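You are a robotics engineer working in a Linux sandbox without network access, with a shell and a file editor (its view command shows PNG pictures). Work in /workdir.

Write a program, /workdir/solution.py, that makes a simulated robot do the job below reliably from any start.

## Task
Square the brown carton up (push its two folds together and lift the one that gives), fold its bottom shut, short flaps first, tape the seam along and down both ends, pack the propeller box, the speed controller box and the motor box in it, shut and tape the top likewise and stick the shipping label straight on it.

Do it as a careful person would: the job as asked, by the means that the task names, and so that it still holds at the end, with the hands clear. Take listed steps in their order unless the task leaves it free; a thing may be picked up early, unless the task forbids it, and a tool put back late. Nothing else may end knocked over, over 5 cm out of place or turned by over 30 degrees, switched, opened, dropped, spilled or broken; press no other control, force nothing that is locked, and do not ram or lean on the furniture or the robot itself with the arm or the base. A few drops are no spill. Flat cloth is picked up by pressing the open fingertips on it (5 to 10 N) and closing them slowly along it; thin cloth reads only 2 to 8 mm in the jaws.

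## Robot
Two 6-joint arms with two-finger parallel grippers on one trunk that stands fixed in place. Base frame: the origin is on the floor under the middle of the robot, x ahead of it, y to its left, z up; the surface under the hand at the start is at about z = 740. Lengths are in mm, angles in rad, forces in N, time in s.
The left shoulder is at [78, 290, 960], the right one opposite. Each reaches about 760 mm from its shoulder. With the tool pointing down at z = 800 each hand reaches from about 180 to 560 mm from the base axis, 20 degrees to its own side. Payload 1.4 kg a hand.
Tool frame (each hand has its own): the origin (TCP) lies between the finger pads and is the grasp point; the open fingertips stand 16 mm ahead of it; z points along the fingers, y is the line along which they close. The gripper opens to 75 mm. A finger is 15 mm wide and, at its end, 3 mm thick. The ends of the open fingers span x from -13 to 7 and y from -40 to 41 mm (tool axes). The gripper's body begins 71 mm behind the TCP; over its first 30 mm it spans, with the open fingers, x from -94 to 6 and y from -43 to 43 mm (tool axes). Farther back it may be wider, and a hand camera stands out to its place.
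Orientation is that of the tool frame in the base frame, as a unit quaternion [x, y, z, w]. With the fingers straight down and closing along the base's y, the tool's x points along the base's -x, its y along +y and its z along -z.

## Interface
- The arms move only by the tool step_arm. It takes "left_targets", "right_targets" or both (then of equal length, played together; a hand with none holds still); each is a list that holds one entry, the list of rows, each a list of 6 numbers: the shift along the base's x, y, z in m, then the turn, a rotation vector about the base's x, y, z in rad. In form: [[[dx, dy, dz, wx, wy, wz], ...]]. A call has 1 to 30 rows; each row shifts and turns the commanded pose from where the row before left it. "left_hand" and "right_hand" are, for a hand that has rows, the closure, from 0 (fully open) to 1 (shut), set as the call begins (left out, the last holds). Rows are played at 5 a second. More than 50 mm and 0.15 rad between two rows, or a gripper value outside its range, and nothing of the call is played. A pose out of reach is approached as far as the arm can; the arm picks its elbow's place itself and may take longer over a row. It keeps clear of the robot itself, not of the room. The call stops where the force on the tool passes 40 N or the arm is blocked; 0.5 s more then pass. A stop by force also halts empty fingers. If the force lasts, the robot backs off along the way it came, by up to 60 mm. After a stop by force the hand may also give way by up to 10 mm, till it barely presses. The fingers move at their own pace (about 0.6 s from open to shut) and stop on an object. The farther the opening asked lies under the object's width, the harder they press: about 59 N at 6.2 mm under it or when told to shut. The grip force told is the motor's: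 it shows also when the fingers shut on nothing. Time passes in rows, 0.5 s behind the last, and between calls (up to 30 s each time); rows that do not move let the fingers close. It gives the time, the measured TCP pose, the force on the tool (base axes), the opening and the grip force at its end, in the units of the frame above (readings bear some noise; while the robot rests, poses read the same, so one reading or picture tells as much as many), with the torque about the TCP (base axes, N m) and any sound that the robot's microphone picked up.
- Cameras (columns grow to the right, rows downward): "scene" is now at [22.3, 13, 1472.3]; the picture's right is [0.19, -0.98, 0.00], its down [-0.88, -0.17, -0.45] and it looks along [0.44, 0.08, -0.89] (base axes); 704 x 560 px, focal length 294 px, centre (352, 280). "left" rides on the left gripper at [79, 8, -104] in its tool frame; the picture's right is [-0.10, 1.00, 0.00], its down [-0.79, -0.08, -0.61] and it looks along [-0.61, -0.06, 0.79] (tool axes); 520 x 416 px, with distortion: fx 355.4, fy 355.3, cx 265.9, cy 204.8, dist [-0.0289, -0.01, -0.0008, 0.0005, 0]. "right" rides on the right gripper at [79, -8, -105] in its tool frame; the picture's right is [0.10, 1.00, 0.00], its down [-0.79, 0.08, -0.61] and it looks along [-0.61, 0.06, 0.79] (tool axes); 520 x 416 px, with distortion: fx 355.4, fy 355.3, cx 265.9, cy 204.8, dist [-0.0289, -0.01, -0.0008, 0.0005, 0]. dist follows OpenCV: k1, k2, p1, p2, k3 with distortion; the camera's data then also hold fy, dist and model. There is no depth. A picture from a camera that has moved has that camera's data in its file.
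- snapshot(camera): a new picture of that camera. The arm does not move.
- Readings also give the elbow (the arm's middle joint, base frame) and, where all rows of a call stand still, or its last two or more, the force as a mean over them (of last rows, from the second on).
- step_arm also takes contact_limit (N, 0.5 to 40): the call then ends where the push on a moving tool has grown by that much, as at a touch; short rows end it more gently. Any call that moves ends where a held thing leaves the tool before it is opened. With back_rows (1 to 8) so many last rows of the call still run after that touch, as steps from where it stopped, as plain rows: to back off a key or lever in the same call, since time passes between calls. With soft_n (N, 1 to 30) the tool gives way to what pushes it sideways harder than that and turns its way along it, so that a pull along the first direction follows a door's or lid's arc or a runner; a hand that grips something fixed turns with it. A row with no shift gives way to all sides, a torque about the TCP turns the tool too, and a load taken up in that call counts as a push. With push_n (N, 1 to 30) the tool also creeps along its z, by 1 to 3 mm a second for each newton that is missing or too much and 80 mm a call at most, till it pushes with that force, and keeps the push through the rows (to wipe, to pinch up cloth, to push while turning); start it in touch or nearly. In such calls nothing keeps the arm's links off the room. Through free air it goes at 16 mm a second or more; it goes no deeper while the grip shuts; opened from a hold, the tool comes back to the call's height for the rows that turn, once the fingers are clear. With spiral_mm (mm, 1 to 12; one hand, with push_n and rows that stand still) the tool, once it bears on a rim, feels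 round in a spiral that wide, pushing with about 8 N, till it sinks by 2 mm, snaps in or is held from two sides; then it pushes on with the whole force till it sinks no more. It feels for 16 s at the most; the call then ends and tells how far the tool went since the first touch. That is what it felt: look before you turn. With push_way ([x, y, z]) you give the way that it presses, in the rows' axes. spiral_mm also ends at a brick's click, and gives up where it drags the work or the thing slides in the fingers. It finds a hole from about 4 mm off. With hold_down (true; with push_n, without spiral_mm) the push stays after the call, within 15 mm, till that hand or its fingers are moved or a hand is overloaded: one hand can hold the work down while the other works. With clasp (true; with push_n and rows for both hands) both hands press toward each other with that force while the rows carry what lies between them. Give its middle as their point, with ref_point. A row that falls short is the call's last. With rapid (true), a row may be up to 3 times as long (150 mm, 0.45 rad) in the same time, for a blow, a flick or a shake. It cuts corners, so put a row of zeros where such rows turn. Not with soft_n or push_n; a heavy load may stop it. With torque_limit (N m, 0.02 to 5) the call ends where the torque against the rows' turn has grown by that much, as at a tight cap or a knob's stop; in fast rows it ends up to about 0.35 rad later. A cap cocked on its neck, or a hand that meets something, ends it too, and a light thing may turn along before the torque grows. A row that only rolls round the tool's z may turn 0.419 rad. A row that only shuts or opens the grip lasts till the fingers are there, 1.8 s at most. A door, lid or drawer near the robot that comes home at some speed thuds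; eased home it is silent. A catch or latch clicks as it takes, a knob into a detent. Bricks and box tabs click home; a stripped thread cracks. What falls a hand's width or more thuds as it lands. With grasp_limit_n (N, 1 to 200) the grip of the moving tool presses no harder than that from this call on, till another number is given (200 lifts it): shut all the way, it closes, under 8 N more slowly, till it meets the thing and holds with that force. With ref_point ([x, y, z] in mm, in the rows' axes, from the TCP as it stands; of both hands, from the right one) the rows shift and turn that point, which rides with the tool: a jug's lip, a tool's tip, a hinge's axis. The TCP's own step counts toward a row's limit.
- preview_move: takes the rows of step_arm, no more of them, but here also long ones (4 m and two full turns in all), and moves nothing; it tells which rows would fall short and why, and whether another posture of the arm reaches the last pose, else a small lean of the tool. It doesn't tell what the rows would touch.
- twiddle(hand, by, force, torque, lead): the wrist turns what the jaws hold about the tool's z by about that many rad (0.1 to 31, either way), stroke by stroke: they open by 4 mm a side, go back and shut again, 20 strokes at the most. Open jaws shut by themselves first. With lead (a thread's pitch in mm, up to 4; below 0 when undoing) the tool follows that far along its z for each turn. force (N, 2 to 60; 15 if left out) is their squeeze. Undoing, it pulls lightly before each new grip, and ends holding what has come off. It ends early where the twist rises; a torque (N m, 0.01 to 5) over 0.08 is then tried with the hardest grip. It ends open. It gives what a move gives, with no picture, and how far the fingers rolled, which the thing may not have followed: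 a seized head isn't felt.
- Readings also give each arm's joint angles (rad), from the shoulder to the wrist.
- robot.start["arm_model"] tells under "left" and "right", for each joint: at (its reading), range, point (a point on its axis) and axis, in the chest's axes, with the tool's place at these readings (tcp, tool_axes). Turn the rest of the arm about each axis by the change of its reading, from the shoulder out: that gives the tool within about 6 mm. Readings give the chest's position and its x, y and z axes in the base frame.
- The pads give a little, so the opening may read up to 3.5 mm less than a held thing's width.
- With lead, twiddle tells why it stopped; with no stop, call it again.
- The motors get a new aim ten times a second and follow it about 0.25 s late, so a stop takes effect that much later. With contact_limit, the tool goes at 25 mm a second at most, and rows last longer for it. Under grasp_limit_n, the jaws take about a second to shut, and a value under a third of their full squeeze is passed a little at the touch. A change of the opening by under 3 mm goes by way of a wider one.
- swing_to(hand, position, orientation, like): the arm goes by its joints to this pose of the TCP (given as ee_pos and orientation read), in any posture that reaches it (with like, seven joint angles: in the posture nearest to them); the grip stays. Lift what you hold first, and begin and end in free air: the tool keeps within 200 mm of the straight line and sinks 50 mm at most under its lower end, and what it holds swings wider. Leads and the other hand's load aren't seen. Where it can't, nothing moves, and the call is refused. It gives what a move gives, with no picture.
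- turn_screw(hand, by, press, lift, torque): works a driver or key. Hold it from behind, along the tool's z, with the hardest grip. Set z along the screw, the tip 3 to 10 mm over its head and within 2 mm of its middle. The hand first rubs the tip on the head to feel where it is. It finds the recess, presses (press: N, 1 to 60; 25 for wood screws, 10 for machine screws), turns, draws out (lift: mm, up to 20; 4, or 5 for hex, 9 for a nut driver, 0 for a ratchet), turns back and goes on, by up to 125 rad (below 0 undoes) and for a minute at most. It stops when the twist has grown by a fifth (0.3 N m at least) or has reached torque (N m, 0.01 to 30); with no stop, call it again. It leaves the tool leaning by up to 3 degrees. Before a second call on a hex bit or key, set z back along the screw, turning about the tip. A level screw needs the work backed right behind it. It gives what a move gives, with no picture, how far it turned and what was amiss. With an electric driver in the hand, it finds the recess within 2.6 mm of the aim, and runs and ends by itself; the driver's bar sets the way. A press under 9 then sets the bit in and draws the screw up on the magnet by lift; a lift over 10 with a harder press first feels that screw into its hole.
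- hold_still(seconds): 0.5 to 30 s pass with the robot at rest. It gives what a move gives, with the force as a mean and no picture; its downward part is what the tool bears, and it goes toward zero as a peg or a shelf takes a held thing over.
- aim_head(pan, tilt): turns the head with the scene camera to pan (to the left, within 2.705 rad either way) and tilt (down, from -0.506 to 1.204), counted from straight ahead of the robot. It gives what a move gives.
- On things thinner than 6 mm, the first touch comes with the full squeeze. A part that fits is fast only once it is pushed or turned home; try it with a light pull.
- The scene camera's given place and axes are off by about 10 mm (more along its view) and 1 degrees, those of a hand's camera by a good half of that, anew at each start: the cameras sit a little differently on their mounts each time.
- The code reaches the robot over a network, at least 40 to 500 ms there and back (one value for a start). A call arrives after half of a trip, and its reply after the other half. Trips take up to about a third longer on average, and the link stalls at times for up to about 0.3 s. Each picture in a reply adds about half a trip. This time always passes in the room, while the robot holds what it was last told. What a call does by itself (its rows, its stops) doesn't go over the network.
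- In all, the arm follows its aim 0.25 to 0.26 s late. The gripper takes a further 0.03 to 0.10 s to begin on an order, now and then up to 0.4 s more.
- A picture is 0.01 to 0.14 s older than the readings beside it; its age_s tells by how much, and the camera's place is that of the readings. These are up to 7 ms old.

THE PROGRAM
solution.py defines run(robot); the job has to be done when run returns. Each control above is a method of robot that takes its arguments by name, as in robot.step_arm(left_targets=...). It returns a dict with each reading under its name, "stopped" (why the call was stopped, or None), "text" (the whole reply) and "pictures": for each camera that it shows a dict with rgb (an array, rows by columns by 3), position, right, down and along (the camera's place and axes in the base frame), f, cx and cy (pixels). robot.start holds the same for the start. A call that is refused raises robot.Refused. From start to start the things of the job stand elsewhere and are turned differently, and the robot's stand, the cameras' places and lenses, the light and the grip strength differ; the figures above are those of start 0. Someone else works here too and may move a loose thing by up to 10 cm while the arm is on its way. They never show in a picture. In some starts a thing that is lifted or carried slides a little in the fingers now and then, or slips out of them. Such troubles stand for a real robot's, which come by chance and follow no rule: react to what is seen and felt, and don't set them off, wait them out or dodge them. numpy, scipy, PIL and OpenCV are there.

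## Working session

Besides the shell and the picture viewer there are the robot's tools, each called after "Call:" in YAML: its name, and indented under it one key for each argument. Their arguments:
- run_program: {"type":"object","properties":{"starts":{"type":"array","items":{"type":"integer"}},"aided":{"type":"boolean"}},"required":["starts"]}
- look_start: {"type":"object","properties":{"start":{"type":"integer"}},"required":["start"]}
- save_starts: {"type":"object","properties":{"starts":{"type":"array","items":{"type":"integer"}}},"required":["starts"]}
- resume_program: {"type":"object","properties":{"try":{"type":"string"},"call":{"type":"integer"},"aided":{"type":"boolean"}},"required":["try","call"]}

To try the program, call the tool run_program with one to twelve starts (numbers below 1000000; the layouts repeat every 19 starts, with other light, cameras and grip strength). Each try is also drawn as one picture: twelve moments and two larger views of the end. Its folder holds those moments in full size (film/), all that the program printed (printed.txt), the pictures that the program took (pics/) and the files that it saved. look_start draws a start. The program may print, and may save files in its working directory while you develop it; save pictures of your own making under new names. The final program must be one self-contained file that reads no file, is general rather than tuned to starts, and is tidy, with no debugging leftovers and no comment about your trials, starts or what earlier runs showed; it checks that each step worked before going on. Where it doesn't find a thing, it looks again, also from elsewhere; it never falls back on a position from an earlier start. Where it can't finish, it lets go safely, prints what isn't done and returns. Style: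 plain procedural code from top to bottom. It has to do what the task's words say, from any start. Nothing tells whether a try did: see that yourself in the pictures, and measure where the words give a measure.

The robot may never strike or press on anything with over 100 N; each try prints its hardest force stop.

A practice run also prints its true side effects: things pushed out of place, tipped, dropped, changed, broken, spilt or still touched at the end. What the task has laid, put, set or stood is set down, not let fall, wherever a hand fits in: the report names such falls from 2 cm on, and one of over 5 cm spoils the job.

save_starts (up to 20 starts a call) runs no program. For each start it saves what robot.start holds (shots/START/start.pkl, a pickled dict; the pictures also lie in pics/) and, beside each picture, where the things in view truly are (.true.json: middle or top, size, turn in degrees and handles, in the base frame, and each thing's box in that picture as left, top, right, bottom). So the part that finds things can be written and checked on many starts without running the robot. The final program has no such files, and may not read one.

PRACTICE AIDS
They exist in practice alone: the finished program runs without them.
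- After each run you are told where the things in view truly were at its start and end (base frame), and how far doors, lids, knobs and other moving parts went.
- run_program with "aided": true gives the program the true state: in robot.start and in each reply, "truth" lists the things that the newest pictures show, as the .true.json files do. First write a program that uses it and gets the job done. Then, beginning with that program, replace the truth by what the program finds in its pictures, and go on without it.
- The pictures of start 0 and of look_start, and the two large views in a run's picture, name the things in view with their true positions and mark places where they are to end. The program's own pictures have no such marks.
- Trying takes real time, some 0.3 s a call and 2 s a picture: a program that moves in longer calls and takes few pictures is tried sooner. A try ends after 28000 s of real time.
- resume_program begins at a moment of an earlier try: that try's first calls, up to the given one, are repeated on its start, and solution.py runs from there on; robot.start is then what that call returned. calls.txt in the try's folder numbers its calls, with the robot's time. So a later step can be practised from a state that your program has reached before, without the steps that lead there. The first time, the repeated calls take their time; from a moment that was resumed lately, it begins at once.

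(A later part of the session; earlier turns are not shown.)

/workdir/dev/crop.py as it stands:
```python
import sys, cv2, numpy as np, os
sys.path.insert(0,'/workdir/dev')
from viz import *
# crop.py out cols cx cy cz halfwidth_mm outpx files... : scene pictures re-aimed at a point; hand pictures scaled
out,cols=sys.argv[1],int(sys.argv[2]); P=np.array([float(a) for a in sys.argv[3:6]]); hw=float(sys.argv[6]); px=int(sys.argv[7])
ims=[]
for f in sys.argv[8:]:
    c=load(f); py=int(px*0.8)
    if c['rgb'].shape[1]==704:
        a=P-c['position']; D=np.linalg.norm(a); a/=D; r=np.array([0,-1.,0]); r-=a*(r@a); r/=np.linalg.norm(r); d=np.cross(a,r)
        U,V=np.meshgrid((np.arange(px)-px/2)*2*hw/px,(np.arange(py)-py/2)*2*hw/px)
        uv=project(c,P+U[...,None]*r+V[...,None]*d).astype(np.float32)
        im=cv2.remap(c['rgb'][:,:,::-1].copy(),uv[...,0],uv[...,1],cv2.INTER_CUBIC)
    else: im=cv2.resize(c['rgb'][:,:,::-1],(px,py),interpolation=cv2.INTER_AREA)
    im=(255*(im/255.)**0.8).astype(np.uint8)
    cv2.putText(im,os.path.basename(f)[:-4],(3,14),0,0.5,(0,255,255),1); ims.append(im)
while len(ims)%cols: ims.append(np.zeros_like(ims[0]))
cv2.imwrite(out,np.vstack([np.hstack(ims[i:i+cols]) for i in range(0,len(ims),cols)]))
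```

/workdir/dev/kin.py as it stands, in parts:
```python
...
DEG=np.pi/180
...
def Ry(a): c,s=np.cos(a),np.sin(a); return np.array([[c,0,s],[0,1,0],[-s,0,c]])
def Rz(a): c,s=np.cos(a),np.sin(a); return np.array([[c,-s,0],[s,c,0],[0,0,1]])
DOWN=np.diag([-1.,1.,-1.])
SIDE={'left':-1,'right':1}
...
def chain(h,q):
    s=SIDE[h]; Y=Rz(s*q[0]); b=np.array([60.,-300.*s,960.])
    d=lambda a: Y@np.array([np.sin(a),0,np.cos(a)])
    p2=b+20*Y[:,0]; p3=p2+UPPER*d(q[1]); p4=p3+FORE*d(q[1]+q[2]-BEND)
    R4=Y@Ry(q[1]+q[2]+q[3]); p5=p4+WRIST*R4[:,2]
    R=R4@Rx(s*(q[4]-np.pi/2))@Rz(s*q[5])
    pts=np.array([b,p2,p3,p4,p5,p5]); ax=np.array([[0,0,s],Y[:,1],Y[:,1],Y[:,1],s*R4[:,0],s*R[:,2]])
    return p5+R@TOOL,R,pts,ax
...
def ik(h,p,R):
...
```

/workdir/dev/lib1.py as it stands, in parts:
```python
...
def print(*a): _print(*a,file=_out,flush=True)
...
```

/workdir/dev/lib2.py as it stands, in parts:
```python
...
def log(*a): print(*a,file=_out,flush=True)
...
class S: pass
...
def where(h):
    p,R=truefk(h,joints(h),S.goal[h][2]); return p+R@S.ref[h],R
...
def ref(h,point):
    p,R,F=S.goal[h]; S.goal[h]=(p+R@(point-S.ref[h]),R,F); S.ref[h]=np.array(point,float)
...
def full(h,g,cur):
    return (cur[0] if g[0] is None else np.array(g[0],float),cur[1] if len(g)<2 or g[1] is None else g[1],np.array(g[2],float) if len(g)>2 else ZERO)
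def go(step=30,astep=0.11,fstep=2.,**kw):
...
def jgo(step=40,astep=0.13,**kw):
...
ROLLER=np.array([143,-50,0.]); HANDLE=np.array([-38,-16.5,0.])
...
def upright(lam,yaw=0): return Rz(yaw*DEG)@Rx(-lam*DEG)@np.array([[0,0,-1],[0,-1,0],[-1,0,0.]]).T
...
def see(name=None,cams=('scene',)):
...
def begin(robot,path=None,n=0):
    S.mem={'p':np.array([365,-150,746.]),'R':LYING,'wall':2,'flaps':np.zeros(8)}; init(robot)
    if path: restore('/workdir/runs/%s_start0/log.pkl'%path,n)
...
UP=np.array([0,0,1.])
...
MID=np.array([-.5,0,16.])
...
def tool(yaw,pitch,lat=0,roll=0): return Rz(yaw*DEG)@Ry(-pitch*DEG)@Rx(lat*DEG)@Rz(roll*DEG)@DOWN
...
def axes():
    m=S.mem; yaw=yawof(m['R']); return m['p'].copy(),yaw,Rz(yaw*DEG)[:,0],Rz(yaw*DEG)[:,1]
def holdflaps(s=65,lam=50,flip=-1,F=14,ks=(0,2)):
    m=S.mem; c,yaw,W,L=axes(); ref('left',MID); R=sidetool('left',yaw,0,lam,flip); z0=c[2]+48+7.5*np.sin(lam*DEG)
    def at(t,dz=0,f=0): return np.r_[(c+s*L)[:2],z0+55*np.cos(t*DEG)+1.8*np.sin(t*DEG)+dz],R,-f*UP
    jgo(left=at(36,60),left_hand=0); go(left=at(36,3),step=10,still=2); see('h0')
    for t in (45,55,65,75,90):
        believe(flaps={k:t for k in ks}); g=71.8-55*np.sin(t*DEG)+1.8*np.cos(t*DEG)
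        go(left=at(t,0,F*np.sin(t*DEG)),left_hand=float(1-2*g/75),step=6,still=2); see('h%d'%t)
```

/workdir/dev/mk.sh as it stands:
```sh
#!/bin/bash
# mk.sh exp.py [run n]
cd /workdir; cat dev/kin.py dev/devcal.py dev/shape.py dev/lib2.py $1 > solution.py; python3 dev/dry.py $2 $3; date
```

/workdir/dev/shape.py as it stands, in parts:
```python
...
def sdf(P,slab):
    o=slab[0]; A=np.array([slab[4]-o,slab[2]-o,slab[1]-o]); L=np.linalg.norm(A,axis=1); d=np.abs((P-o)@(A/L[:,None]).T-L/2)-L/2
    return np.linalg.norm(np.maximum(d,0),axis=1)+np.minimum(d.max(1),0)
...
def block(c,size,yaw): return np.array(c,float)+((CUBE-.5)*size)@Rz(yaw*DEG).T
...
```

Call:
resume_program:
  try: "034_start0"
  call: 148
  aided: true

```text
start 0: the program ran to its end; ended at 355 s after 31 calls; force stops 0; side effects: spares carton back bottom is still touched; spares carton front bottom is still touched; sc gun is still touched; picture: runs/035_start0/film.png
truly, at the start (base frame, mm): brown carton middle [365.0, -80.0, 742.0], turned -90.0 degrees; propeller box middle [365.0, 155.0, 754.0], turned -93.0 degrees; brown carton inside top [323.0, -80.0, 813.0], turned -90.0 degrees; speed controller box middle [222.0, 278.0, 753.0], turned 2.0 degrees; motor box middle [237.0, 108.0, 761.0], turned -65.0 degrees; shipping label middle [468.0, 150.0, 815.0], turned -90.0 degrees; brown carton left bottom flap middle [285.0, -45.0, 748.0], turned to 0.0 degrees (shut 90.0, open 0.0); brown carton left wall middle [365.0, -45.0, 748.0], turned to 2.0 degrees (shut 90.0, open 0.0); brown carton front bottom flap middle [281.0, -80.0, 742.0], turned to 0.0 degrees (shut 90.0, open 0.0); brown carton left top flap middle [445.0, -45.0, 748.0], turned to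 0.0 degrees (shut 90.0, open 0.0); brown carton front top flap middle [449.0, -80.0, 742.0], turned to 0.0 degrees (shut 90.0, open 0.0); brown carton back bottom flap middle [281.0, -220.0, 751.0], turned to 0.0 degrees (shut 90.0, open 0.0); brown carton back wall middle [365.0, -220.0, 751.0], turned to 178.0 degrees (shut 90.0, open 0.0); brown carton back top flap middle [449.0, -220.0, 751.0], turned to 0.0 degrees (shut 90.0, open 0.0); label feeder middle [501.0, 150.0, 777.0], turned -90.0 degrees; carton leaflet middle [699.0, -150.0, 873.0], turned -90.0 degrees
truly, at the end (base frame, mm): brown carton middle [399.0, -121.0, 859.0], turned -74.0 degrees; propeller box middle [365.0, 155.0, 754.0], turned -93.0 degrees; brown carton inside top [468.0, -101.0, 901.0], turned -74.0 degrees; speed controller box middle [222.0, 278.0, 753.0], turned 2.0 degrees; motor box middle [237.0, 108.0, 761.0], turned -65.0 degrees; shipping label middle [467.0, 151.0, 815.0], turned -91.0 degrees; brown carton left bottom flap middle [449.0, -33.0, 903.0], turned to 90.0 degrees (shut 90.0, open 0.0); red tape gun middle [488.0, -177.0, 1063.0], turned -94.0 degrees; brown carton back bottom flap middle [503.0, -91.0, 907.0], turned to 90.3 degrees (shut 90.0, open 0.0); brown carton left wall middle [439.0, 1.0, 859.0], turned to 90.0 degrees (shut 90.0, open 0.0); brown carton front bottom flap middle [434.0, -111.0, 907.0], turned to 90.4 degrees (shut 90.0, open 0.0); brown carton back wall middle [538.0, -82.0, 859.0], turned to 90.0 degrees (shut 90.0, open 0.0); brown carton right bottom flap middle [488.0, -170.0, 903.0], turned to 90.0 degrees (shut 90.0, open 0.0); brown carton left top flap middle [439.0, 1.0, 779.0], turned to 0.0 degrees (shut 90.0, open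 0.0); brown carton front top flap middle [400.0, -121.0, 775.0], turned to 1.4 degrees (shut 90.0, open 0.0); label feeder middle [500.0, 151.0, 777.0], turned -91.0 degrees
truly, parts that move: brown carton left bottom flap turns from 90 (shut) to 0 (open) degrees: 0 at the start, 0 to 90 on the way, 90 at the end; brown carton left wall turns from 90 (shut) to 0 (open) degrees: 2 at the start, 2 to 90 on the way, 90 at the end; brown carton front bottom flap turns from 90 (shut) to 0 (open) degrees: 0 at the start, 0 to 90.4 on the way, 90.4 at the end; brown carton left top flap turns from 90 (shut) to 0 (open) degrees: 0 at the start, 0 to 0 on the way, 0 at the end; brown carton front top flap turns from 90 (shut) to 0 (open) degrees: 0 at the start, 0 to 1.6 on the way, 1.4 at the end; brown carton back bottom flap turns from 90 (shut) to 0 (open) degrees: 0 at the start, 0 to 90.3 on the way, 90.3 at the end; brown carton back wall turns from 90 (shut) to 0 (open) degrees: 178 at the start, 90 to 178 on the way, 90 at the end; brown carton back top flap turns from 90 (shut) to 0 (open) degrees: 0 at the start, 0 to 0 on the way, 0 at the end
```

```bash
cd /workdir/runs/035_start0 && grep -v "C:" out.txt | cut -c1-150 && python3 ../../dev/crop.py /tmp/a.png 4 485 -165 910 110 390 a1.png a2.png a3.png a4.png b95.png b75.png b35.png b15.png
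```

```text
  1   304  r [ 501. -217.  861.] e [ 0.6 -1.4 -1.5] [0.2 0.3 0.5] push [ 1.7  1.3 -1.4] w22 
  2   306  r [ 501. -217.  861.] e [-1.7  3.  -1.9] [0.7 0.6 0.7] push [ 0.3  2.3 -0.7] w22 
      at s -116.7 w -0.9 z -51.9
      HEARD rip
  3   307  r [ 501. -217.  866.] e [-0.9  2.6 -2.9] [0.8 0.7 0.5] push [-0.6  4.1 -0.6] w22 
      at s -117.2 w -0.1 z -47.9
  4   309  r [ 501. -217.  871.] e [-0.8  3.4 -4.3] [0.9 0.9 0.4] push [-1.7  5.5  0. ] w22 
      at s -116.5 w 0.1 z -44.3
      HEARD rip
  5   311  r [ 501. -217.  881.] e [-1.1  3.5 -3. ] [0.8 0.7 0.4] push [-1.7  5.5 -0.1] w22 
      at s -116.3 w -0.1 z -33.0
  6   313  r [ 501. -217.  891.] e [-1.8  3.9 -4.3] [0.9 0.9 0.5] push [-1.6  5.5 -0. ] w22 
      at s -115.7 w -0.7 z -24.3
  8   316  r [ 501. -217.  891.] e [-1.9  1.1 -1.7] [0.6 0.6 0.6] push [ 1.7  1.2 -1.5] w22 
  9   317  r [ 510. -246.  891.] e [-1.5 -1.9 -2.7] [-0.6 -0.2  1.2] push [ 1.1  0.9 -0.6] w22 
 11   320  r [ 510. -246.  861.] e [-2.  -1.  -2.6] [ 0.1 -0.2  0.9] push [ 0.8  0.7 -0.2] w22 
 12   323  r [ 501. -217.  861.] e [ 0.4 -2.  -5.6] [0.5 0.1 0.3] push [ 0.5  1.  -0.6] w22 
 13   325  r [ 501. -217.  861.] e [-3.2  1.9 -3.6] [1.2 0.4 1. ] push [-0.1  2.3 -0.7] w22 
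      at s -117.3 w -2.5 z -53.6
      HEARD rip
 14   327  r [ 501. -217.  866.] e [-2.5  2.1 -5.1] [1.1 0.4 0.8] push [-0.9  4.  -0.6] w22 
      at s -117.3 w -1.8 z -50.1
 15   329  r [ 501. -217.  871.] e [-2.3  2.2 -4.8] [1.3 0.9 0.6] push [-1.5  5.9 -0.4] w22 
      at s -117.3 w -1.6 z -44.8
      HEARD rip
 16   330  r [ 501. -217.  881.] e [-2.1  2.  -2.5] [1.2 0.5 0.9] push [-1.4  5.9 -0.7] w22 
      at s -117.5 w -1.5 z -32.5
 17   332  r [ 501. -217.  891.] e [-2.1  1.9 -3. ] [1.2 0.4 1. ] push [-1.4  5.9 -0.7] w22 
      at s -117.6 w -1.5 z -23.0
      HEARD rip
 18   335  r [ 501. -217.  906.] e [-3.1  2.1 -2.6] [1.2 0.5 1.2] push [-0.6  4.  -0.6] w22 
      at s -117.1 w -2.4 z -7.6
 20   339  r [ 495. -193.  924.] e [ 3.  -3.5  2. ] [-0.6 -0.7  0.9] push [ 1.8  1.7 -1.7] w22 
      at s -99.1 w 1.9 z 15.0
 22   342  r [ 495. -193.  923.] e [-2.6 -2.1 -4.4] [-0.5  1.1  0.8] push [ 1.7  1.2 -3.2] w22 
      at s -96.3 w -3.1 z 7.6
 24   345  r [ 489. -174.  923.] e [-3.7 -3.6 -5.2] [-0.2  1.4  0.2] push [ 2.5  1.9 -4.1] w22 
      at s -77.4 w -4.6 z 6.8
 26   348  r [ 484. -155.  923.] e [-2.3 -5.9 -4.7] [-0.5  1.1 -0.2] push [ 1.7  1.8 -5.5] w22 
      at s -60.1 w -3.9 z 7.3
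      HEARD snap, rip, rip
 28   351  r [ 478. -135.  923.] e [ 0.  -8.7 -3.9] [-0.7  0.8 -0.6] push [ 0.8  1.9 -7. ] w22 
      at s -43.4 w -2.4 z 8.1
      HEARD rip
 30   354  r [ 473. -116.  923.] e [  2.3 -11.5  -3.8] [-1.2  0.4 -0.7] push [-0.5  1.8 -8. ] w22 
      at s -26.7 w -0.9 z 8.2
```

View /tmp/a.png

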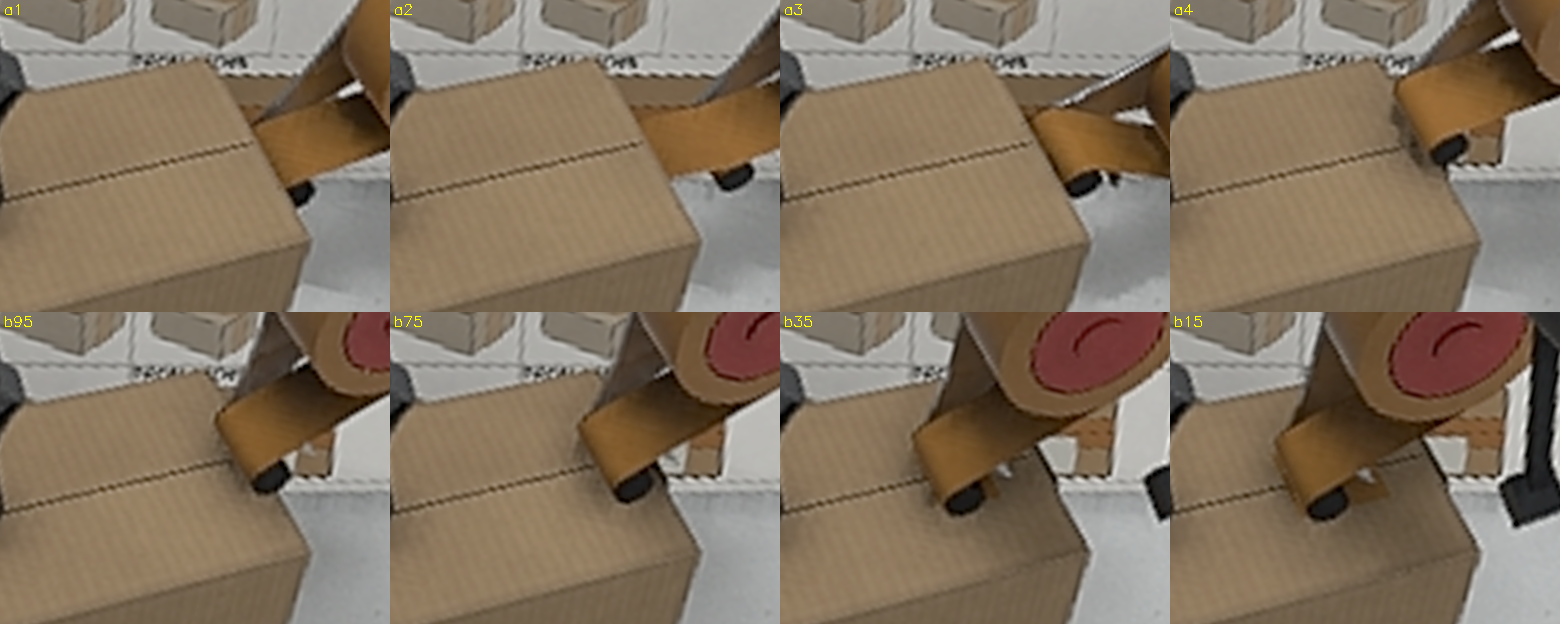

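```bash
cd /workdir
cat > dev/sph.py <<'E'
def hand_spheres(h,w):
    o=w/2; S=[]
    for s in (1,-1): S+=[(-.5,s*(o+2),10,8),(-5,s*(o+4),-8,12),(-10,s*(o+7),-28,18),(-18,s*(o+12),-50,24),(-65,s*(o+12),-62,22),(-18,s*21,-80,27),(-70,s*21,-80,27)]
    S+=[(-44,0,z,32) for z in (-110,-140,-170)]+[(x,-8*SIDE[h],-126,8) for x in (0,20,40,60)]+[(86,-8*SIDE[h],-113,20)]
    return np.array(S,float)
GUN_SPHERES=np.array([(39+30*np.cos(a),9+30*np.sin(a),0,33) for a in np.arange(6)*np.pi/3]+[(143,-50,w,15) for w in (-14,14)]+[(110,-30,w,20) for w in (-10,10)]+[(u,-16.5,0,18) for u in range(-140,-20,25)],float)
def arm_spheres(h,q,w):
    p,R,pts,ax=chain(h,q); H=hand_spheres(h,w); a=-ax[4]*SIDE[h]
    line=lambda a,b,n,r: np.c_[np.linspace(a,b,n),np.full(n,r)]
    return np.vstack([np.c_[p+H[:,:3]@R.T,H[:,3]],line(pts[4],pts[4]+65*a,3,36),line(pts[3]-15*ax[3],pts[3]+15*ax[3],2,38),line(pts[3],pts[2],8,34),line(pts[2],pts[1],7,45)])
def gap(A,B): return (np.linalg.norm(A[:,None,:3]-B[None,:,:3],axis=2)-A[:,None,3]-B[None,:,3]).min()
E
cat > /tmp/s1.py <<'E'
import os; os.chdir('/tmp/dry')
for f in ('kin','devcal','shape','lib2','sph'): exec(open('/workdir/dev/%s.py'%f).read())
import itertools,sys
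def gunpath(c,yaw,top,kap,lend,half):
    Rg=Ry(-kap*DEG)@Rz(np.pi)@DOWN; L=Rz(yaw*DEG)[:,1]; out=[]; mg=9
    pts=[(-120,-50,-25),(-120,10,-25),(-100,10,-10),(-50,10,0),(0,10,5)] if half==0 else [(0,10,5),(50,10,10),(100,10,20),(120,0,lend),(120,-50,lend)]
    for s,z,l in pts:
        Gm=upright(l,yaw); o=np.r_[c,top+z]+s*L-Gm@ROLLER; q,m=ik('right',o+Gm@HANDLE,Gm@Rg); mg=min(mg,m)
        out+=[arm_spheres('right',q,22),np.c_[o+GUN_SPHERES[:,:3]@Gm.T,GUN_SPHERES[:,3]]]
    return np.vstack(out),mg
for top in (909,841):
 for lend in (35,55):
  print('top',top,'lend',lend)
  for c in ((400,-100),(460,-100),(400,-200),(460,-200),(500,-200)):
    row=[]
    for yaw in (0,15,30,45):
        A0,m0=gunpath(c,yaw,top,10,lend,0); A,m=gunpath(c,yaw,top,10,lend,1); Q=Rz(yaw*DEG); best=(-99,)
        box=block((*c,top-60),(147,217,120),yaw)
        if min(m,m0)>0:
          for s,w,az,lam,roll in itertools.product((-40,10,60),(-58,58),range(-150,31,30),(35,50,65),(-90,0,90,180)):
            R=tool(yaw+az,lam,0,roll); p=np.r_[c,top+4]+Q@[w,s,0]-R@MID; q,mg=ik('left',p,R)
            if mg<.08: continue
            B=arm_spheres('left',q,0)
            if (sdf(B[:,:3],box)-B[:,3])[B[:,3]>15].min()<-6: continue
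            best=max(best,(round(gap(A,B)),s,w,az,lam,roll))
        row.append('y%d m%.2f/%.2f %s'%(yaw,m0,m,best))
    print(c,' | '.join(row))
E
python3 /tmp/s1.py
```

```text
top 909 lend 35
(400, -100) y0 m0.31/0.29 (5, -40, -58, -30, 65, -90) | y15 m0.55/0.46 (7, 60, 58, -120, 65, 180) | y30 m0.66/0.66 (26, 60, 58, -150, 50, 180) | y45 m0.48/0.56 (37, -40, 58, -150, 65, 180)
(460, -100) y0 m0.48/0.40 (6, -40, -58, -30, 65, -90) | y15 m0.76/0.59 (19, 60, 58, -120, 65, 180) | y30 m0.70/0.82 (12, 60, 58, -120, 65, 90) | y45 m0.50/0.62 (27, 60, 58, -150, 65, 180)
(400, -200) y0 m0.46/0.39 (7, 10, -58, 0, 65, -90) | y15 m0.58/0.56 (12, 60, 58, -120, 65, 90) | y30 m0.42/0.49 (27, 60, 58, -150, 65, 180) | y45 m0.28/0.29 (27, 60, 58, -150, 65, 90)
(460, -200) y0 m0.62/0.51 (11, -40, -58, -30, 65, -90) | y15 m0.68/0.71 (-14, 60, -58, 0, 65, 180) | y30 m0.49/0.57 (12, 60, 58, -120, 65, 90) | y45 m0.32/0.35 (27, 60, 58, -150, 65, 90)
(500, -200) y0 m0.75/0.58 (17, -40, -58, -30, 65, -90) | y15 m0.72/0.80 (-12, 10, -58, -60, 65, -90) | y30 m0.52/0.65 (12, 60, 58, -120, 65, 90) | y45 m0.13/0.43 (12, 60, 58, -120, 65, 90)
top 909 lend 55
(400, -100) y0 m0.31/0.19 (-19, 10, -58, -30, 65, -90) | y15 m0.55/0.33 (-10, 60, 58, -120, 65, 0) | y30 m0.66/0.48 (9, 60, 58, -120, 65, 0) | y45 m0.48/0.60 (37, -40, 58, -150, 65, 180)
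(460, -100) y0 m0.48/0.21 (-20, 60, -58, -30, 65, -90) | y15 m0.76/0.45 (-23, 60, -58, -30, 35, -90) | y30 m0.70/0.63 (-4, 60, 58, -120, 50, 0) | y45 m0.50/0.62 (27, 60, 58, -150, 65, 180)
(400, -200) y0 m0.46/0.26 (-16, 10, -58, -30, 65, -90) | y15 m0.58/0.39 (-15, 60, 58, -120, 65, 90) | y30 m0.42/0.53 (27, 60, 58, -150, 65, 180) | y45 m0.28/0.23 (27, 60, 58, -150, 65, 90)
(460, -200) y0 m0.62/0.37 (-19, -40, -58, -30, 65, -90) | y15 m0.68/0.53 (-28, 60, 58, -90, 65, 90) | y30 m0.49/0.60 (3, 60, 58, -120, 65, 0) | y45 m0.32/0.26 (27, 60, 58, -150, 65, 90)
(500, -200) y0 m0.75/0.44 (-18, -40, -58, -30, 65, -90) | y15 m0.72/0.62 (-26, 60, -58, 0, 65, 180) | y30 m0.52/0.65 (-8, 60, 58, -120, 65, 90) | y45 m0.13/0.31 (12, 60, 58, -120, 65, 0)
top 841 lend 35
(400, -100) y0 m0.12/0.29 (-2, -40, -58, -30, 65, -90) | y15 m0.42/0.46 (5, 60, 58, -120, 65, 180) | y30 m0.53/0.53 (27, 60, 58, -150, 65, 180) | y45 m0.48/0.41 (38, -40, 58, -150, 65, 90)
(460, -100) y0 m0.33/0.40 (-2, -40, -58, -30, 65, -90) | y15 m0.62/0.59 (8, 60, 58, -120, 65, 180) | y30 m0.70/0.70 (12, 60, 58, -120, 65, 90) | y45 m0.50/0.48 (27, 60, 58, -150, 65, 180)
(400, -200) y0 m0.31/0.39 (-4, 10, -58, 0, 65, -90) | y15 m0.43/0.43 (12, 60, 58, -120, 65, 90) | y30 m0.42/0.33 (27, 60, 58, -150, 65, 180) | y45 m0.28/0.07 (36, -40, 58, -150, 65, 0)
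(460, -200) y0 m0.50/0.51 (13, 10, -58, 0, 65, -90) | y15 m0.59/0.59 (-4, 60, 58, -120, 65, 0) | y30 m0.49/0.43 (12, 60, 58, -120, 65, 90) | y45 m0.32/0.16 (27, 60, 58, -150, 65, 90)
(500, -200) y0 m0.61/0.58 (13, -40, -58, -30, 65, -90) | y15 m0.72/0.72 (-16, 60, 58, -90, 65, 90) | y30 m0.52/0.52 (12, 60, 58, -120, 65, 90) | y45 m0.35/0.26 (27, 60, 58, -150, 65, 0)
top 841 lend 55
(400, -100) y0 m0.12/0.19 (-19, 60, 58, -90, 50, 0) | y15 m0.42/0.33 (-5, 60, 58, -120, 50, 180) | y30 m0.53/0.48 (12, 60, 58, -120, 65, 0) | y45 m0.48/0.33 (38, -40, 58, -150, 65, 90)
(460, -100) y0 m0.33/0.28 (-19, 60, 58, -90, 50, 0) | y15 m0.62/0.45 (-19, 60, 58, -90, 50, 0) | y30 m0.70/0.56 (12, 60, 58, -120, 65, 0) | y45 m0.50/0.31 (27, 60, 58, -150, 65, 180)
(400, -200) y0 m0.31/0.26 (-8, 10, -58, 0, 65, -90) | y15 m0.43/0.39 (-1, 60, 58, -120, 65, 0) | y30 m0.42/0.35 (27, 60, 58, -150, 65, 180) | y45 m0.28/0.12 (36, -40, 58, -150, 65, 0)
(460, -200) y0 m0.50/0.37 (-3, 10, -58, 0, 65, -90) | y15 m0.59/0.53 (-19, 60, 58, -90, 50, 0) | y30 m0.49/0.32 (12, 60, 58, -120, 65, 0) | y45 m0.32/0.10 (27, 60, 58, -150, 65, 90)
(500, -200) y0 m0.61/0.44 (-13, -40, -58, -30, 65, -90) | y15 m0.72/0.58 (-24, 60, 58, -60, 35, 90) | y30 m0.52/0.34 (1, 60, 58, -120, 65, 0) | y45 m0.35/0.12 (27, 60, 58, -150, 65, 0)
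```

```bash
cd /workdir && cat > dev/e21.py <<'E'
def run(robot):
    begin(robot,'034',25); m=S.mem
    c,yaw,W,L=axes(); top=c[2]+49.8
    def g(s,z,l,f=ZERO): return np.r_[(c+s*L)[:2],top+z],upright(l,yaw)@S.Rg,f
    def loc():
        p,R=where('right'); log('      at s %.1f w %.1f z %.1f'%((p-c)@L,(p-c)@W,p[2]-top))
    go(right=g(-118,-50,-25),step=5,still=1)
    go(right=[g(-117,-50,-25,2*L),g(-117,-50,-25,5.5*L)],still=3); loc()
    go(right=g(-117,-6,-25,5.5*L),step=5,still=2); loc()
    go(right=[g(-117,-6,-25,1*L),g(-117,4,-22),g(-112,12,-18),g(-100,12,-12)],step=4,still=2); loc()
    go(right=[g(-100,10,-12,-2*UP),g(-100,10,-12,-7*UP)],still=3); loc(); see('a1')
    for s,l in ((-70,-5),(-40,0),(-10,0)):
        go(right=g(s,10,l,-7*UP),step=5,still=2); loc()
    see('a2')
    p,R,F=S.goal['left']; go(left=(p,R,ZERO),still=2); go(left=(p+[0,0,25],),step=5,still=3); see('a3')
    R=tool(yaw-120,55,0,180); ref('left',np.array([-8,0,16.])); p=np.r_[(c+60*L+58*W)[:2],top]
    go(left=(S.goal['left'][0]+[0,40,60],)); jgo(left=(p+[0,0,40],R),left_hand=1); go(left=(p+[0,0,1],),step=8,still=2); go(left=(p,R,-14*UP),still=2); see('a4')
    for s,l in ((30,5),(70,10),(100,20)):
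        go(right=g(s,10,l,-7*UP),step=5,still=2); loc()
    see('a5')
    go(right=[g(100,10,20,-1*UP),g(112,12,28),g(119,4,35),g(119,-7,35)],step=4,still=2); loc()
    go(right=[g(117,-7,35,-2*L),g(117,-7,35,-5.5*L)],still=3); loc(); see('a6')
    for z in (-20,-35,-50):
        go(right=g(117,z,35,-5.5*L),step=5,still=2); loc(); see('b%d'%-z)
E
dev/mk.sh dev/e21.py 034 25
```

```text
call 14 {('l', 'back bottom flap'): (2, 'fin+1')}
call 22 {'arms': 15}
time 62
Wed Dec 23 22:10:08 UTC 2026
```

Call:
resume_program:
  try: "034_start0"
  call: 148
  aided: true

```text
start 0: the program ran to its end; ended at 366 s after 31 calls; force stops 0; side effects: sc gun is still touched; spares carton back bottom is still touched; picture: runs/036_start0/film.png
truly, at the start (base frame, mm): brown carton middle [365.0, -80.0, 742.0], turned -90.0 degrees; propeller box middle [365.0, 155.0, 754.0], turned -93.0 degrees; brown carton inside top [323.0, -80.0, 813.0], turned -90.0 degrees; speed controller box middle [222.0, 278.0, 753.0], turned 2.0 degrees; motor box middle [237.0, 108.0, 761.0], turned -65.0 degrees; shipping label middle [468.0, 150.0, 815.0], turned -90.0 degrees; brown carton left bottom flap middle [285.0, -45.0, 748.0], turned to 0.0 degrees (shut 90.0, open 0.0); brown carton left wall middle [365.0, -45.0, 748.0], turned to 2.0 degrees (shut 90.0, open 0.0); brown carton front bottom flap middle [281.0, -80.0, 742.0], turned to 0.0 degrees (shut 90.0, open 0.0); brown carton left top flap middle [445.0, -45.0, 748.0], turned to 0.0 degrees (shut 90.0, open 0.0); brown carton front top flap middle [449.0, -80.0, 742.0], turned to 0.0 degrees (shut 90.0, open 0.0); brown carton back bottom flap middle [281.0, -220.0, 751.0], turned to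 0.0 degrees (shut 90.0, open 0.0); brown carton back wall middle [365.0, -220.0, 751.0], turned to 178.0 degrees (shut 90.0, open 0.0); brown carton back top flap middle [449.0, -220.0, 751.0], turned to 0.0 degrees (shut 90.0, open 0.0); label feeder middle [501.0, 150.0, 777.0], turned -90.0 degrees; carton leaflet middle [699.0, -150.0, 873.0], turned -90.0 degrees
truly, at the end (base frame, mm): brown carton middle [379.0, -9.0, 861.0], turned -98.0 degrees; propeller box middle [365.0, 156.0, 754.0], turned -93.0 degrees; brown carton inside top [452.0, -19.0, 901.0], turned -98.0 degrees; speed controller box middle [222.0, 278.0, 753.0], turned 2.0 degrees; motor box middle [237.0, 108.0, 761.0], turned -65.0 degrees; brown carton back bottom flap middle [487.0, -30.0, 906.0], turned to 89.9 degrees (shut 90.0, open 0.0); red tape gun middle [423.0, 3.0, 1056.0], turned -84.0 degrees; brown carton back wall middle [521.0, -35.0, 857.0], turned to 92.8 degrees (shut 90.0, open 0.0); brown carton left bottom flap middle [460.0, 49.0, 903.0], turned to 89.7 degrees (shut 90.0, open 0.0); brown carton front bottom flap middle [416.0, -14.0, 908.0], turned to 89.8 degrees (shut 90.0, open 0.0); brown carton left wall middle [465.0, 84.0, 859.0], turned to 87.2 degrees (shut 90.0, open 0.0); brown carton front top flap middle [377.0, -8.0, 778.0], turned to 0.8 degrees (shut 90.0, open 0.0); label feeder middle [500.0, 151.0, 777.0], turned -91.0 degrees; carton leaflet middle [699.0, -150.0, 873.0], turned -90.0 degrees
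truly, parts that move: brown carton left bottom flap turns from 90 (shut) to 0 (open) degrees: 0 at the start, 0 to 90 on the way, 89.7 at the end; brown carton left wall turns from 90 (shut) to 0 (open) degrees: 2 at the start, 2 to 90 on the way, 87.2 at the end; brown carton front bottom flap turns from 90 (shut) to 0 (open) degrees: 0 at the start, 0 to 90.3 on the way, 89.8 at the end; brown carton left top flap turns from 90 (shut) to 0 (open) degrees: 0 at the start, 0 to 0 on the way, 0 at the end; brown carton front top flap turns from 90 (shut) to 0 (open) degrees: 0 at the start, 0 to 1.5 on the way, 0.8 at the end; brown carton back bottom flap turns from 90 (shut) to 0 (open) degrees: 0 at the start, 0 to 90.3 on the way, 89.9 at the end; brown carton back wall turns from 90 (shut) to 0 (open) degrees: 178 at the start, 90 to 178 on the way, 92.8 at the end; brown carton back top flap turns from 90 (shut) to 0 (open) degrees: 0 at the start, 0 to 0 on the way, 0 at the end
```

```bash
cd /workdir/runs/036_start0 && cat out.txt | cut -c1-140 && python3 ../../dev/crop.py /tmp/a.png 3 465 -80 910 190 500 a1.png a2.png a3.png a4.png a5.png b50.png
```

```text
  1   304  r [ 501. -215.  859.] e [-0.1  0.4  1.7] [ 0.2 -0.3  1.2] push [ 1.7  1.3 -1.7] w22 
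      HEARD rip
  2   306  r [ 501. -214.  859.] e [2.4 0.8 2.6] [ 0.4 -0.5  0.8] push [-0.7  5.9 -1.2] w22 
      at s -116.9 w 2.5 z -47.4
      HEARD rip
  3   309  r [ 501. -214.  903.] e [-0.7  0.8 -4.4] [0.4 0.3 0.8] push [-1.   5.8 -0.6] w22 
      at s -116.0 w -0.5 z -10.4
  4   313  r [ 496. -198.  921.] e [ 3.3 -4.9  0.7] [-0.8 -0.5  0.4] push [ 1.3  1.4 -1.3] w22 
      at s -105.6 w 1.8 z 12.7
      HEARD rip
  5   315  r [ 496. -198.  919.] e [-32.7 -26.1 -51.1] [-5.1  7.9 -0.7] push [-0.4  1.5 -0.3] w22 
      at s -116.1 w -38.6 z -41.1
    C: [ 468.4 -101.7  859. ] yaw 15.9 up [ -0. -90.  -0.] wall 90.0 flaps 90 90 90 90 2 -0? 2? 0 res 0.5
  7   319  r [ 488. -169.  919.] e [-30.2 -55.6 -56.9] [-8.8  8.4 -2.8] push [-0.1  5.  -2.3] w22 
      at s -115.2 w -44.3 z -46.9
  8   322  r [ 479. -140.  919.] e [-35.5 -81.1 -59. ] [-13.4   9.4  -3.8] push [-2.2  6.2  0.5] w22 
      at s -108.2 w -56.4 z -49.0
  9   324  r [ 471. -111.  919.] e [ -37.9 -102.7  -62.2] [-16.3  10.1  -5.9] push [-4.   7.9  3. ] w22 
      at s -98.3 w -64.7 z -52.2
    C: [456.3 -96.1 859. ] yaw 9.5 up [  0.1 -89.9   0. ] wall 89.9 flaps 90 90 90 90 1 -0? 2? 0 res 0.4
      HEARD snap
 11   328  l [457. -46. 915.] e [ 3.  -7.6  2.5] [-1.9 -0.2 -0.3] push [-0.7  1.1 -0.6] w34 
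 12   330  l [457. -46. 940.] e [ -5.9  -1.5 -11.8] [-0.2  2.8 -0.2] push [0.3 0.2 0.4] w34 
    C: [439.3 -31.  858.9] yaw -2.9 up [ -0.  -89.9   0.1] wall 88.9 flaps 90 90 90 90 1 -0? 2? 0? res 0.4
 14   333  l [ 457.  -11. 1005.] e [-0.6 -0.2 -6.6] [ 0.   1.  -0.5] push [ 0.1 -0.3  0.2] w34 
 15   339  l [508. -28. 949.] e [-3.  -0.2 -1.9] [ 0.1 -0.   1.1] push [-5.2  4.4  0.7] w0 
 16   341  l [508. -28. 910.] e [ 5.1  0.3 30.1] [-3.6 -1.9  1.9] push [-5.4  2.1 -3.7] w0 
 17   344  l [508. -28. 909.] e [11.6  5.4 15.6] [ 1.2 -3.2  3.1] push [ -4.    0.9 -14.1] w0 
    C: [448.2 -29.4 861.9] yaw -3.3 up [  0.1 -87.4  -2.6] wall 88.9 flaps 90 90 90 90 1 -0? 2? 0? res 0.5
 19   348  r [460. -73. 919.] e [-51.7 -76.1 -65.9] [-13.2  11.9  -2.7] push [-1.8  3.9  2.4] w22 
      at s -29.0 w -70.6 z -55.9
 20   351  r [449. -34. 919.] e [ -42.2 -117.   -58.6] [-19.4  10.5  -6.2] push [-4.4  7.5  4.5] w22 
      at s -30.9 w -72.7 z -48.6
 21   353  r [441.  -5. 919.] e [ -37.6 -142.   -32.4] [-24.3   8.5  -8. ] push [-1.4  9.5  0.2] w22 
      at s -26.2 w -75.2 z -22.4
    C: [447.4 -16.6 862.1] yaw -9.6 up [  2.5 -87.2  -1.1] wall 88.5 flaps 90 90? 90 90 1 -0 2? 0? res 0.6
 23   358  r [436.  13. 902.] e [ 6.1 -7.1 20.2] [ 2.5 -1.2 -3. ] push [-2.7  1.2  0.6] w22 
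      at s 110.5 w 3.9 z 13.2
 24   360  r [436.  11. 902.] e [ -4.2 -68.3  19. ] [-10.6   0.5  -5.2] push [ 1.7 -0.   0.2] w22 
      at s 52.5 w -22.8 z 12.0
    C: [450.3 -20.4 860.2] yaw -7.9 up [  0.7 -88.   -1.9] wall 87.2 flaps 90 90? 90 90 1 -0? 2? 0? res 0.5
 26   362  r [436.  11. 889.] e [ -4.1 -71.7  30. ] [-11.7   0.5  -5.7] push [ 2.9  0.6 -0.4] w22 
      at s 49.2 w -23.7 z 10.0
    C: [450.1 -21.8 859. ] yaw -7.9 up [  0.  -88.1  -1.9] wall 87.2 flaps 90 90? 90 90 1 -0? 2? 0? res 0.5
 28   364  r [436.  11. 874.] e [ -4.  -71.6  44.1] [-11.7   0.5  -5.7] push [ 4.   1.2 -0.7] w22 
      at s 49.2 w -23.5 z 9.1
    C: [450.1 -21.8 859. ] yaw -7.9 up [  0.  -88.1  -1.9] wall 87.2 flaps 90 90? 90 90 1 -0? 2? 0? res 0.5
 30   366  r [436.  11. 859.] e [ -3.9 -72.   59.4] [-11.8   0.5  -5.7] push [ 5.3  1.7 -1.1] w22 
      at s 48.9 w -23.5 z 9.4
    C: [450.1 -21.8 859. ] yaw -7.9 up [  0.  -88.1  -1.9] wall 87.2 flaps 90 90? 90 90 1 -0? 2? 0? res 0.5
```

View /tmp/a.png

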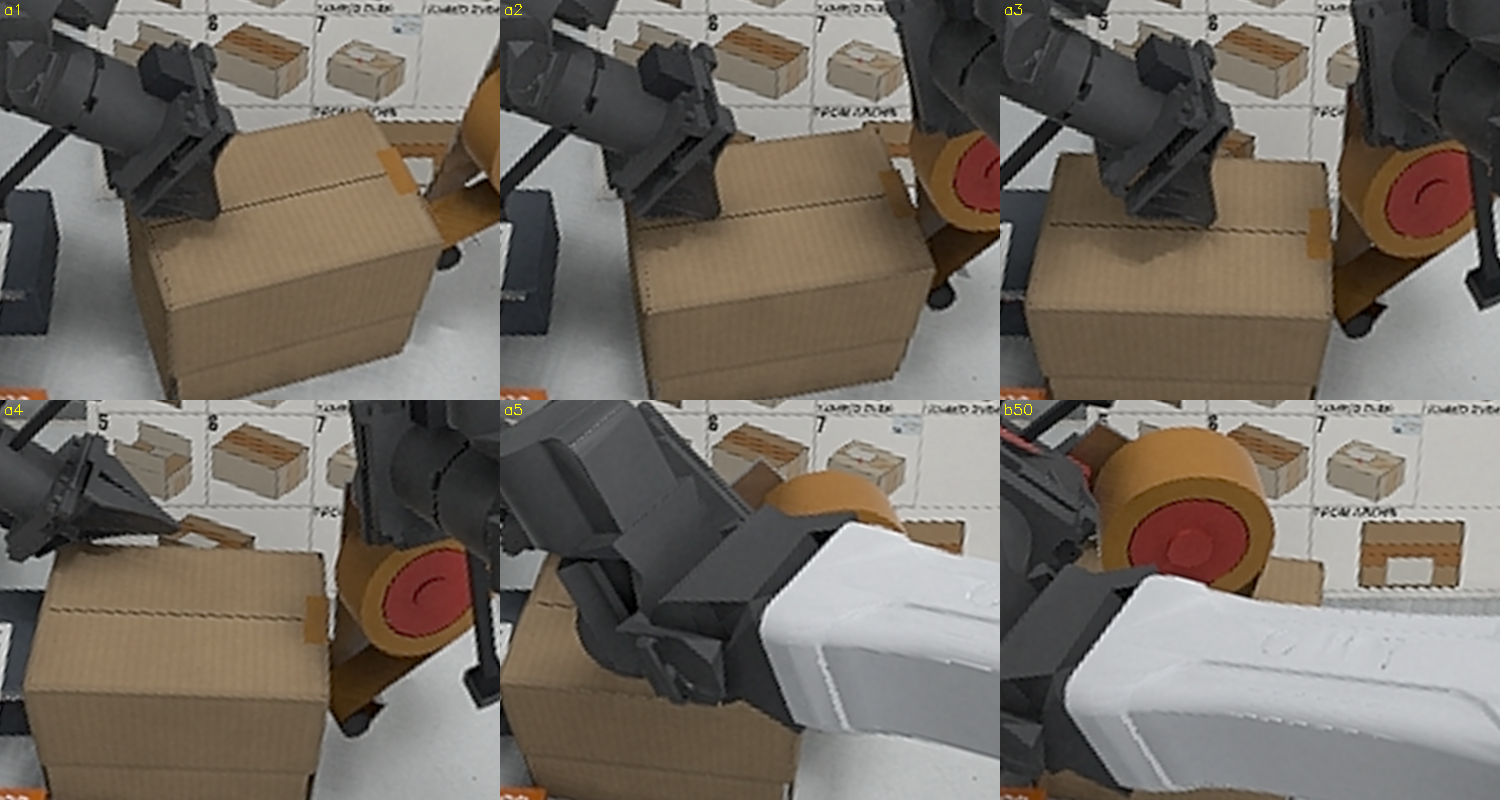

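```bash
cd /workdir
cat > dev/e21.py <<'E'
def run(robot):
    begin(robot,'034',25); m=S.mem
    c,yaw,W,L=axes(); top=c[2]+49.8; B=np.zeros(3)
    def g(s,z,l,f=ZERO): return np.r_[(c+s*L)[:2],top+z]+B,upright(l,yaw)@S.Rg,f
    def loc():
        p,R=where('right'); log('      at s %.1f w %.1f z %.1f'%((p-c)@L,(p-c)@W,p[2]-top)); return np.array([(p-c)@L,(p-c)@W,p[2]-top])
    def land(s,z,l,f=ZERO,use=(1,1,1)):
        for i in range(3):
            e=(np.array([s,0,z])-loc())*use
            if np.abs(e).max()<2: break
            B[:]+=.8*(e[0]*L+e[1]*W+e[2]*UP); go(right=g(s,z,l,f),still=3,quiet=True)
    go(right=g(-118,-50,-25),step=5,still=1)
    go(right=[g(-117,-50,-25,2*L),g(-117,-50,-25,5.5*L)],still=3); loc()
    go(right=g(-117,-6,-25,5.5*L),step=5,still=2); loc()
    go(right=[g(-117,-6,-25,1*L),g(-117,4,-22),g(-112,12,-18),g(-96,12,-12)],step=4,still=2); land(-96,11,-12)
    go(right=[g(-96,10,-12,-2*UP+.5*L),g(-96,10,-12,-7*UP+L)],still=3); loc(); see('a1')
    for s,l in ((-70,-5),(-40,0)):
        go(right=g(s,10,l,-7*UP+L),step=5,still=2); loc()
    see('a2')
    p,R,F=S.goal['left']; go(left=(p,R,ZERO),still=2); go(left=(p+[0,0,25],),step=5,still=3); see('a3')
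    R=tool(yaw-120,52,0,180); ref('left',np.array([-8,0,16.])); p=np.r_[(c+70*L+58*W)[:2],top]
    go(left=(S.goal['left'][0]+[0,40,60],)); jgo(left=(p+[0,0,40],R),left_hand=1); go(left=(p+[0,0,1],),step=8,still=2); go(left=(p,R,-14*UP),still=2); see('a4')
    for s,l in ((-10,0),(30,5),(70,10),(96,20)):
        go(right=g(s,10,l,-7*UP+L),step=5,still=2); loc()
    see('a5'); B[:]=0
    go(right=[g(96,10,20,-1*UP),g(112,14,28),g(122,6,35),g(122,-10,35)],step=4,still=2); land(119,-10,35)
    go(right=[g(117,-10,35,-2*L-.5*UP),g(117,-10,35,-5.5*L-UP)],still=3); loc(); see('a6')
    for z in (-20,-35,-50):
        go(right=g(117,z,35,-5.5*L-.5*UP),step=5,still=2); loc(); see('b%d'%-z)
E
dev/mk.sh dev/e21.py 034 25
```

```text
call 27 {'arms': 16}
call 28 {'arms': 11, ('r', 'front bottom flap'): (1, 'roll'), ('r', 'back bottom flap'): (2, 'roll'), ('r', 'left bottom flap'): (2, 'roll')}
time 75
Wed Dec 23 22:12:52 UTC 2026
```

Call:
resume_program:
  try: "034_start0"
  call: 148
  aided: true

```text
start 0: the program ran to its end; ended at 371 s after 35 calls; force stops 0; side effects: spares carton back bottom is still touched; sc gun is still touched; picture: runs/037_start0/film.png
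truly, at the start (base frame, mm): brown carton middle [365.0, -80.0, 742.0], turned -90.0 degrees; propeller box middle [365.0, 155.0, 754.0], turned -93.0 degrees; brown carton inside top [323.0, -80.0, 813.0], turned -90.0 degrees; speed controller box middle [222.0, 278.0, 753.0], turned 2.0 degrees; motor box middle [237.0, 108.0, 761.0], turned -65.0 degrees; shipping label middle [468.0, 150.0, 815.0], turned -90.0 degrees; brown carton left bottom flap middle [285.0, -45.0, 748.0], turned to 0.0 degrees (shut 90.0, open 0.0); brown carton left wall middle [365.0, -45.0, 748.0], turned to 2.0 degrees (shut 90.0, open 0.0); brown carton front bottom flap middle [281.0, -80.0, 742.0], turned to 0.0 degrees (shut 90.0, open 0.0); brown carton left top flap middle [445.0, -45.0, 748.0], turned to 0.0 degrees (shut 90.0, open 0.0); brown carton front top flap middle [449.0, -80.0, 742.0], turned to 0.0 degrees (shut 90.0, open 0.0); brown carton back bottom flap middle [281.0, -220.0, 751.0], turned to 0.0 degrees (shut 90.0, open 0.0); brown carton back wall middle [365.0, -220.0, 751.0], turned to 178.0 degrees (shut 90.0, open 0.0); brown carton back top flap middle [449.0, -220.0, 751.0], turned to 0.0 degrees (shut 90.0, open 0.0); label feeder middle [501.0, 150.0, 777.0], turned -90.0 degrees; carton leaflet middle [699.0, -150.0, 873.0], turned -90.0 degrees
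truly, at the end (base frame, mm): brown carton middle [404.0, -121.0, 859.0], turned -74.0 degrees; propeller box middle [365.0, 155.0, 754.0], turned -93.0 degrees; speed controller box middle [222.0, 278.0, 753.0], turned 2.0 degrees; motor box middle [237.0, 108.0, 761.0], turned -65.0 degrees; red tape gun middle [426.0, 5.0, 1058.0], turned -82.0 degrees; brown carton left bottom flap middle [453.0, -32.0, 903.0], turned to 89.9 degrees (shut 90.0, open 0.0); brown carton back bottom flap middle [508.0, -91.0, 907.0], turned to 90.2 degrees (shut 90.0, open 0.0); brown carton left wall middle [443.0, 2.0, 859.0], turned to 89.9 degrees (shut 90.0, open 0.0); brown carton back wall middle [542.0, -81.0, 859.0], turned to 90.1 degrees (shut 90.0, open 0.0); brown carton front bottom flap middle [439.0, -111.0, 907.0], turned to 90.3 degrees (shut 90.0, open 0.0); label feeder middle [500.0, 151.0, 777.0], turned -91.0 degrees; brown carton front top flap middle [404.0, -121.0, 775.0], turned to 0.5 degrees (shut 90.0, open 0.0); carton leaflet middle [699.0, -150.0, 873.0], turned -90.0 degrees
truly, parts that move: brown carton left bottom flap turns from 90 (shut) to 0 (open) degrees: 0 at the start, 0 to 90 on the way, 89.9 at the end; brown carton left wall turns from 90 (shut) to 0 (open) degrees: 2 at the start, 2 to 90 on the way, 89.9 at the end; brown carton front bottom flap turns from 90 (shut) to 0 (open) degrees: 0 at the start, 0 to 90.4 on the way, 90.3 at the end; brown carton left top flap turns from 90 (shut) to 0 (open) degrees: 0 at the start, 0 to 0 on the way, 0 at the end; brown carton front top flap turns from 90 (shut) to 0 (open) degrees: 0 at the start, 0 to 1.5 on the way, 0.5 at the end; brown carton back bottom flap turns from 90 (shut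) to 0 (open) degrees: 0 at the start, 0 to 90.3 on the way, 90.2 at the end; brown carton back wall turns from 90 (shut) to 0 (open) degrees: 178 at the start, 90 to 178 on the way, 90.1 at the end; brown carton back top flap turns from 90 (shut) to 0 (open) degrees: 0 at the start, 0 to 0 on the way, 0 at the end
```

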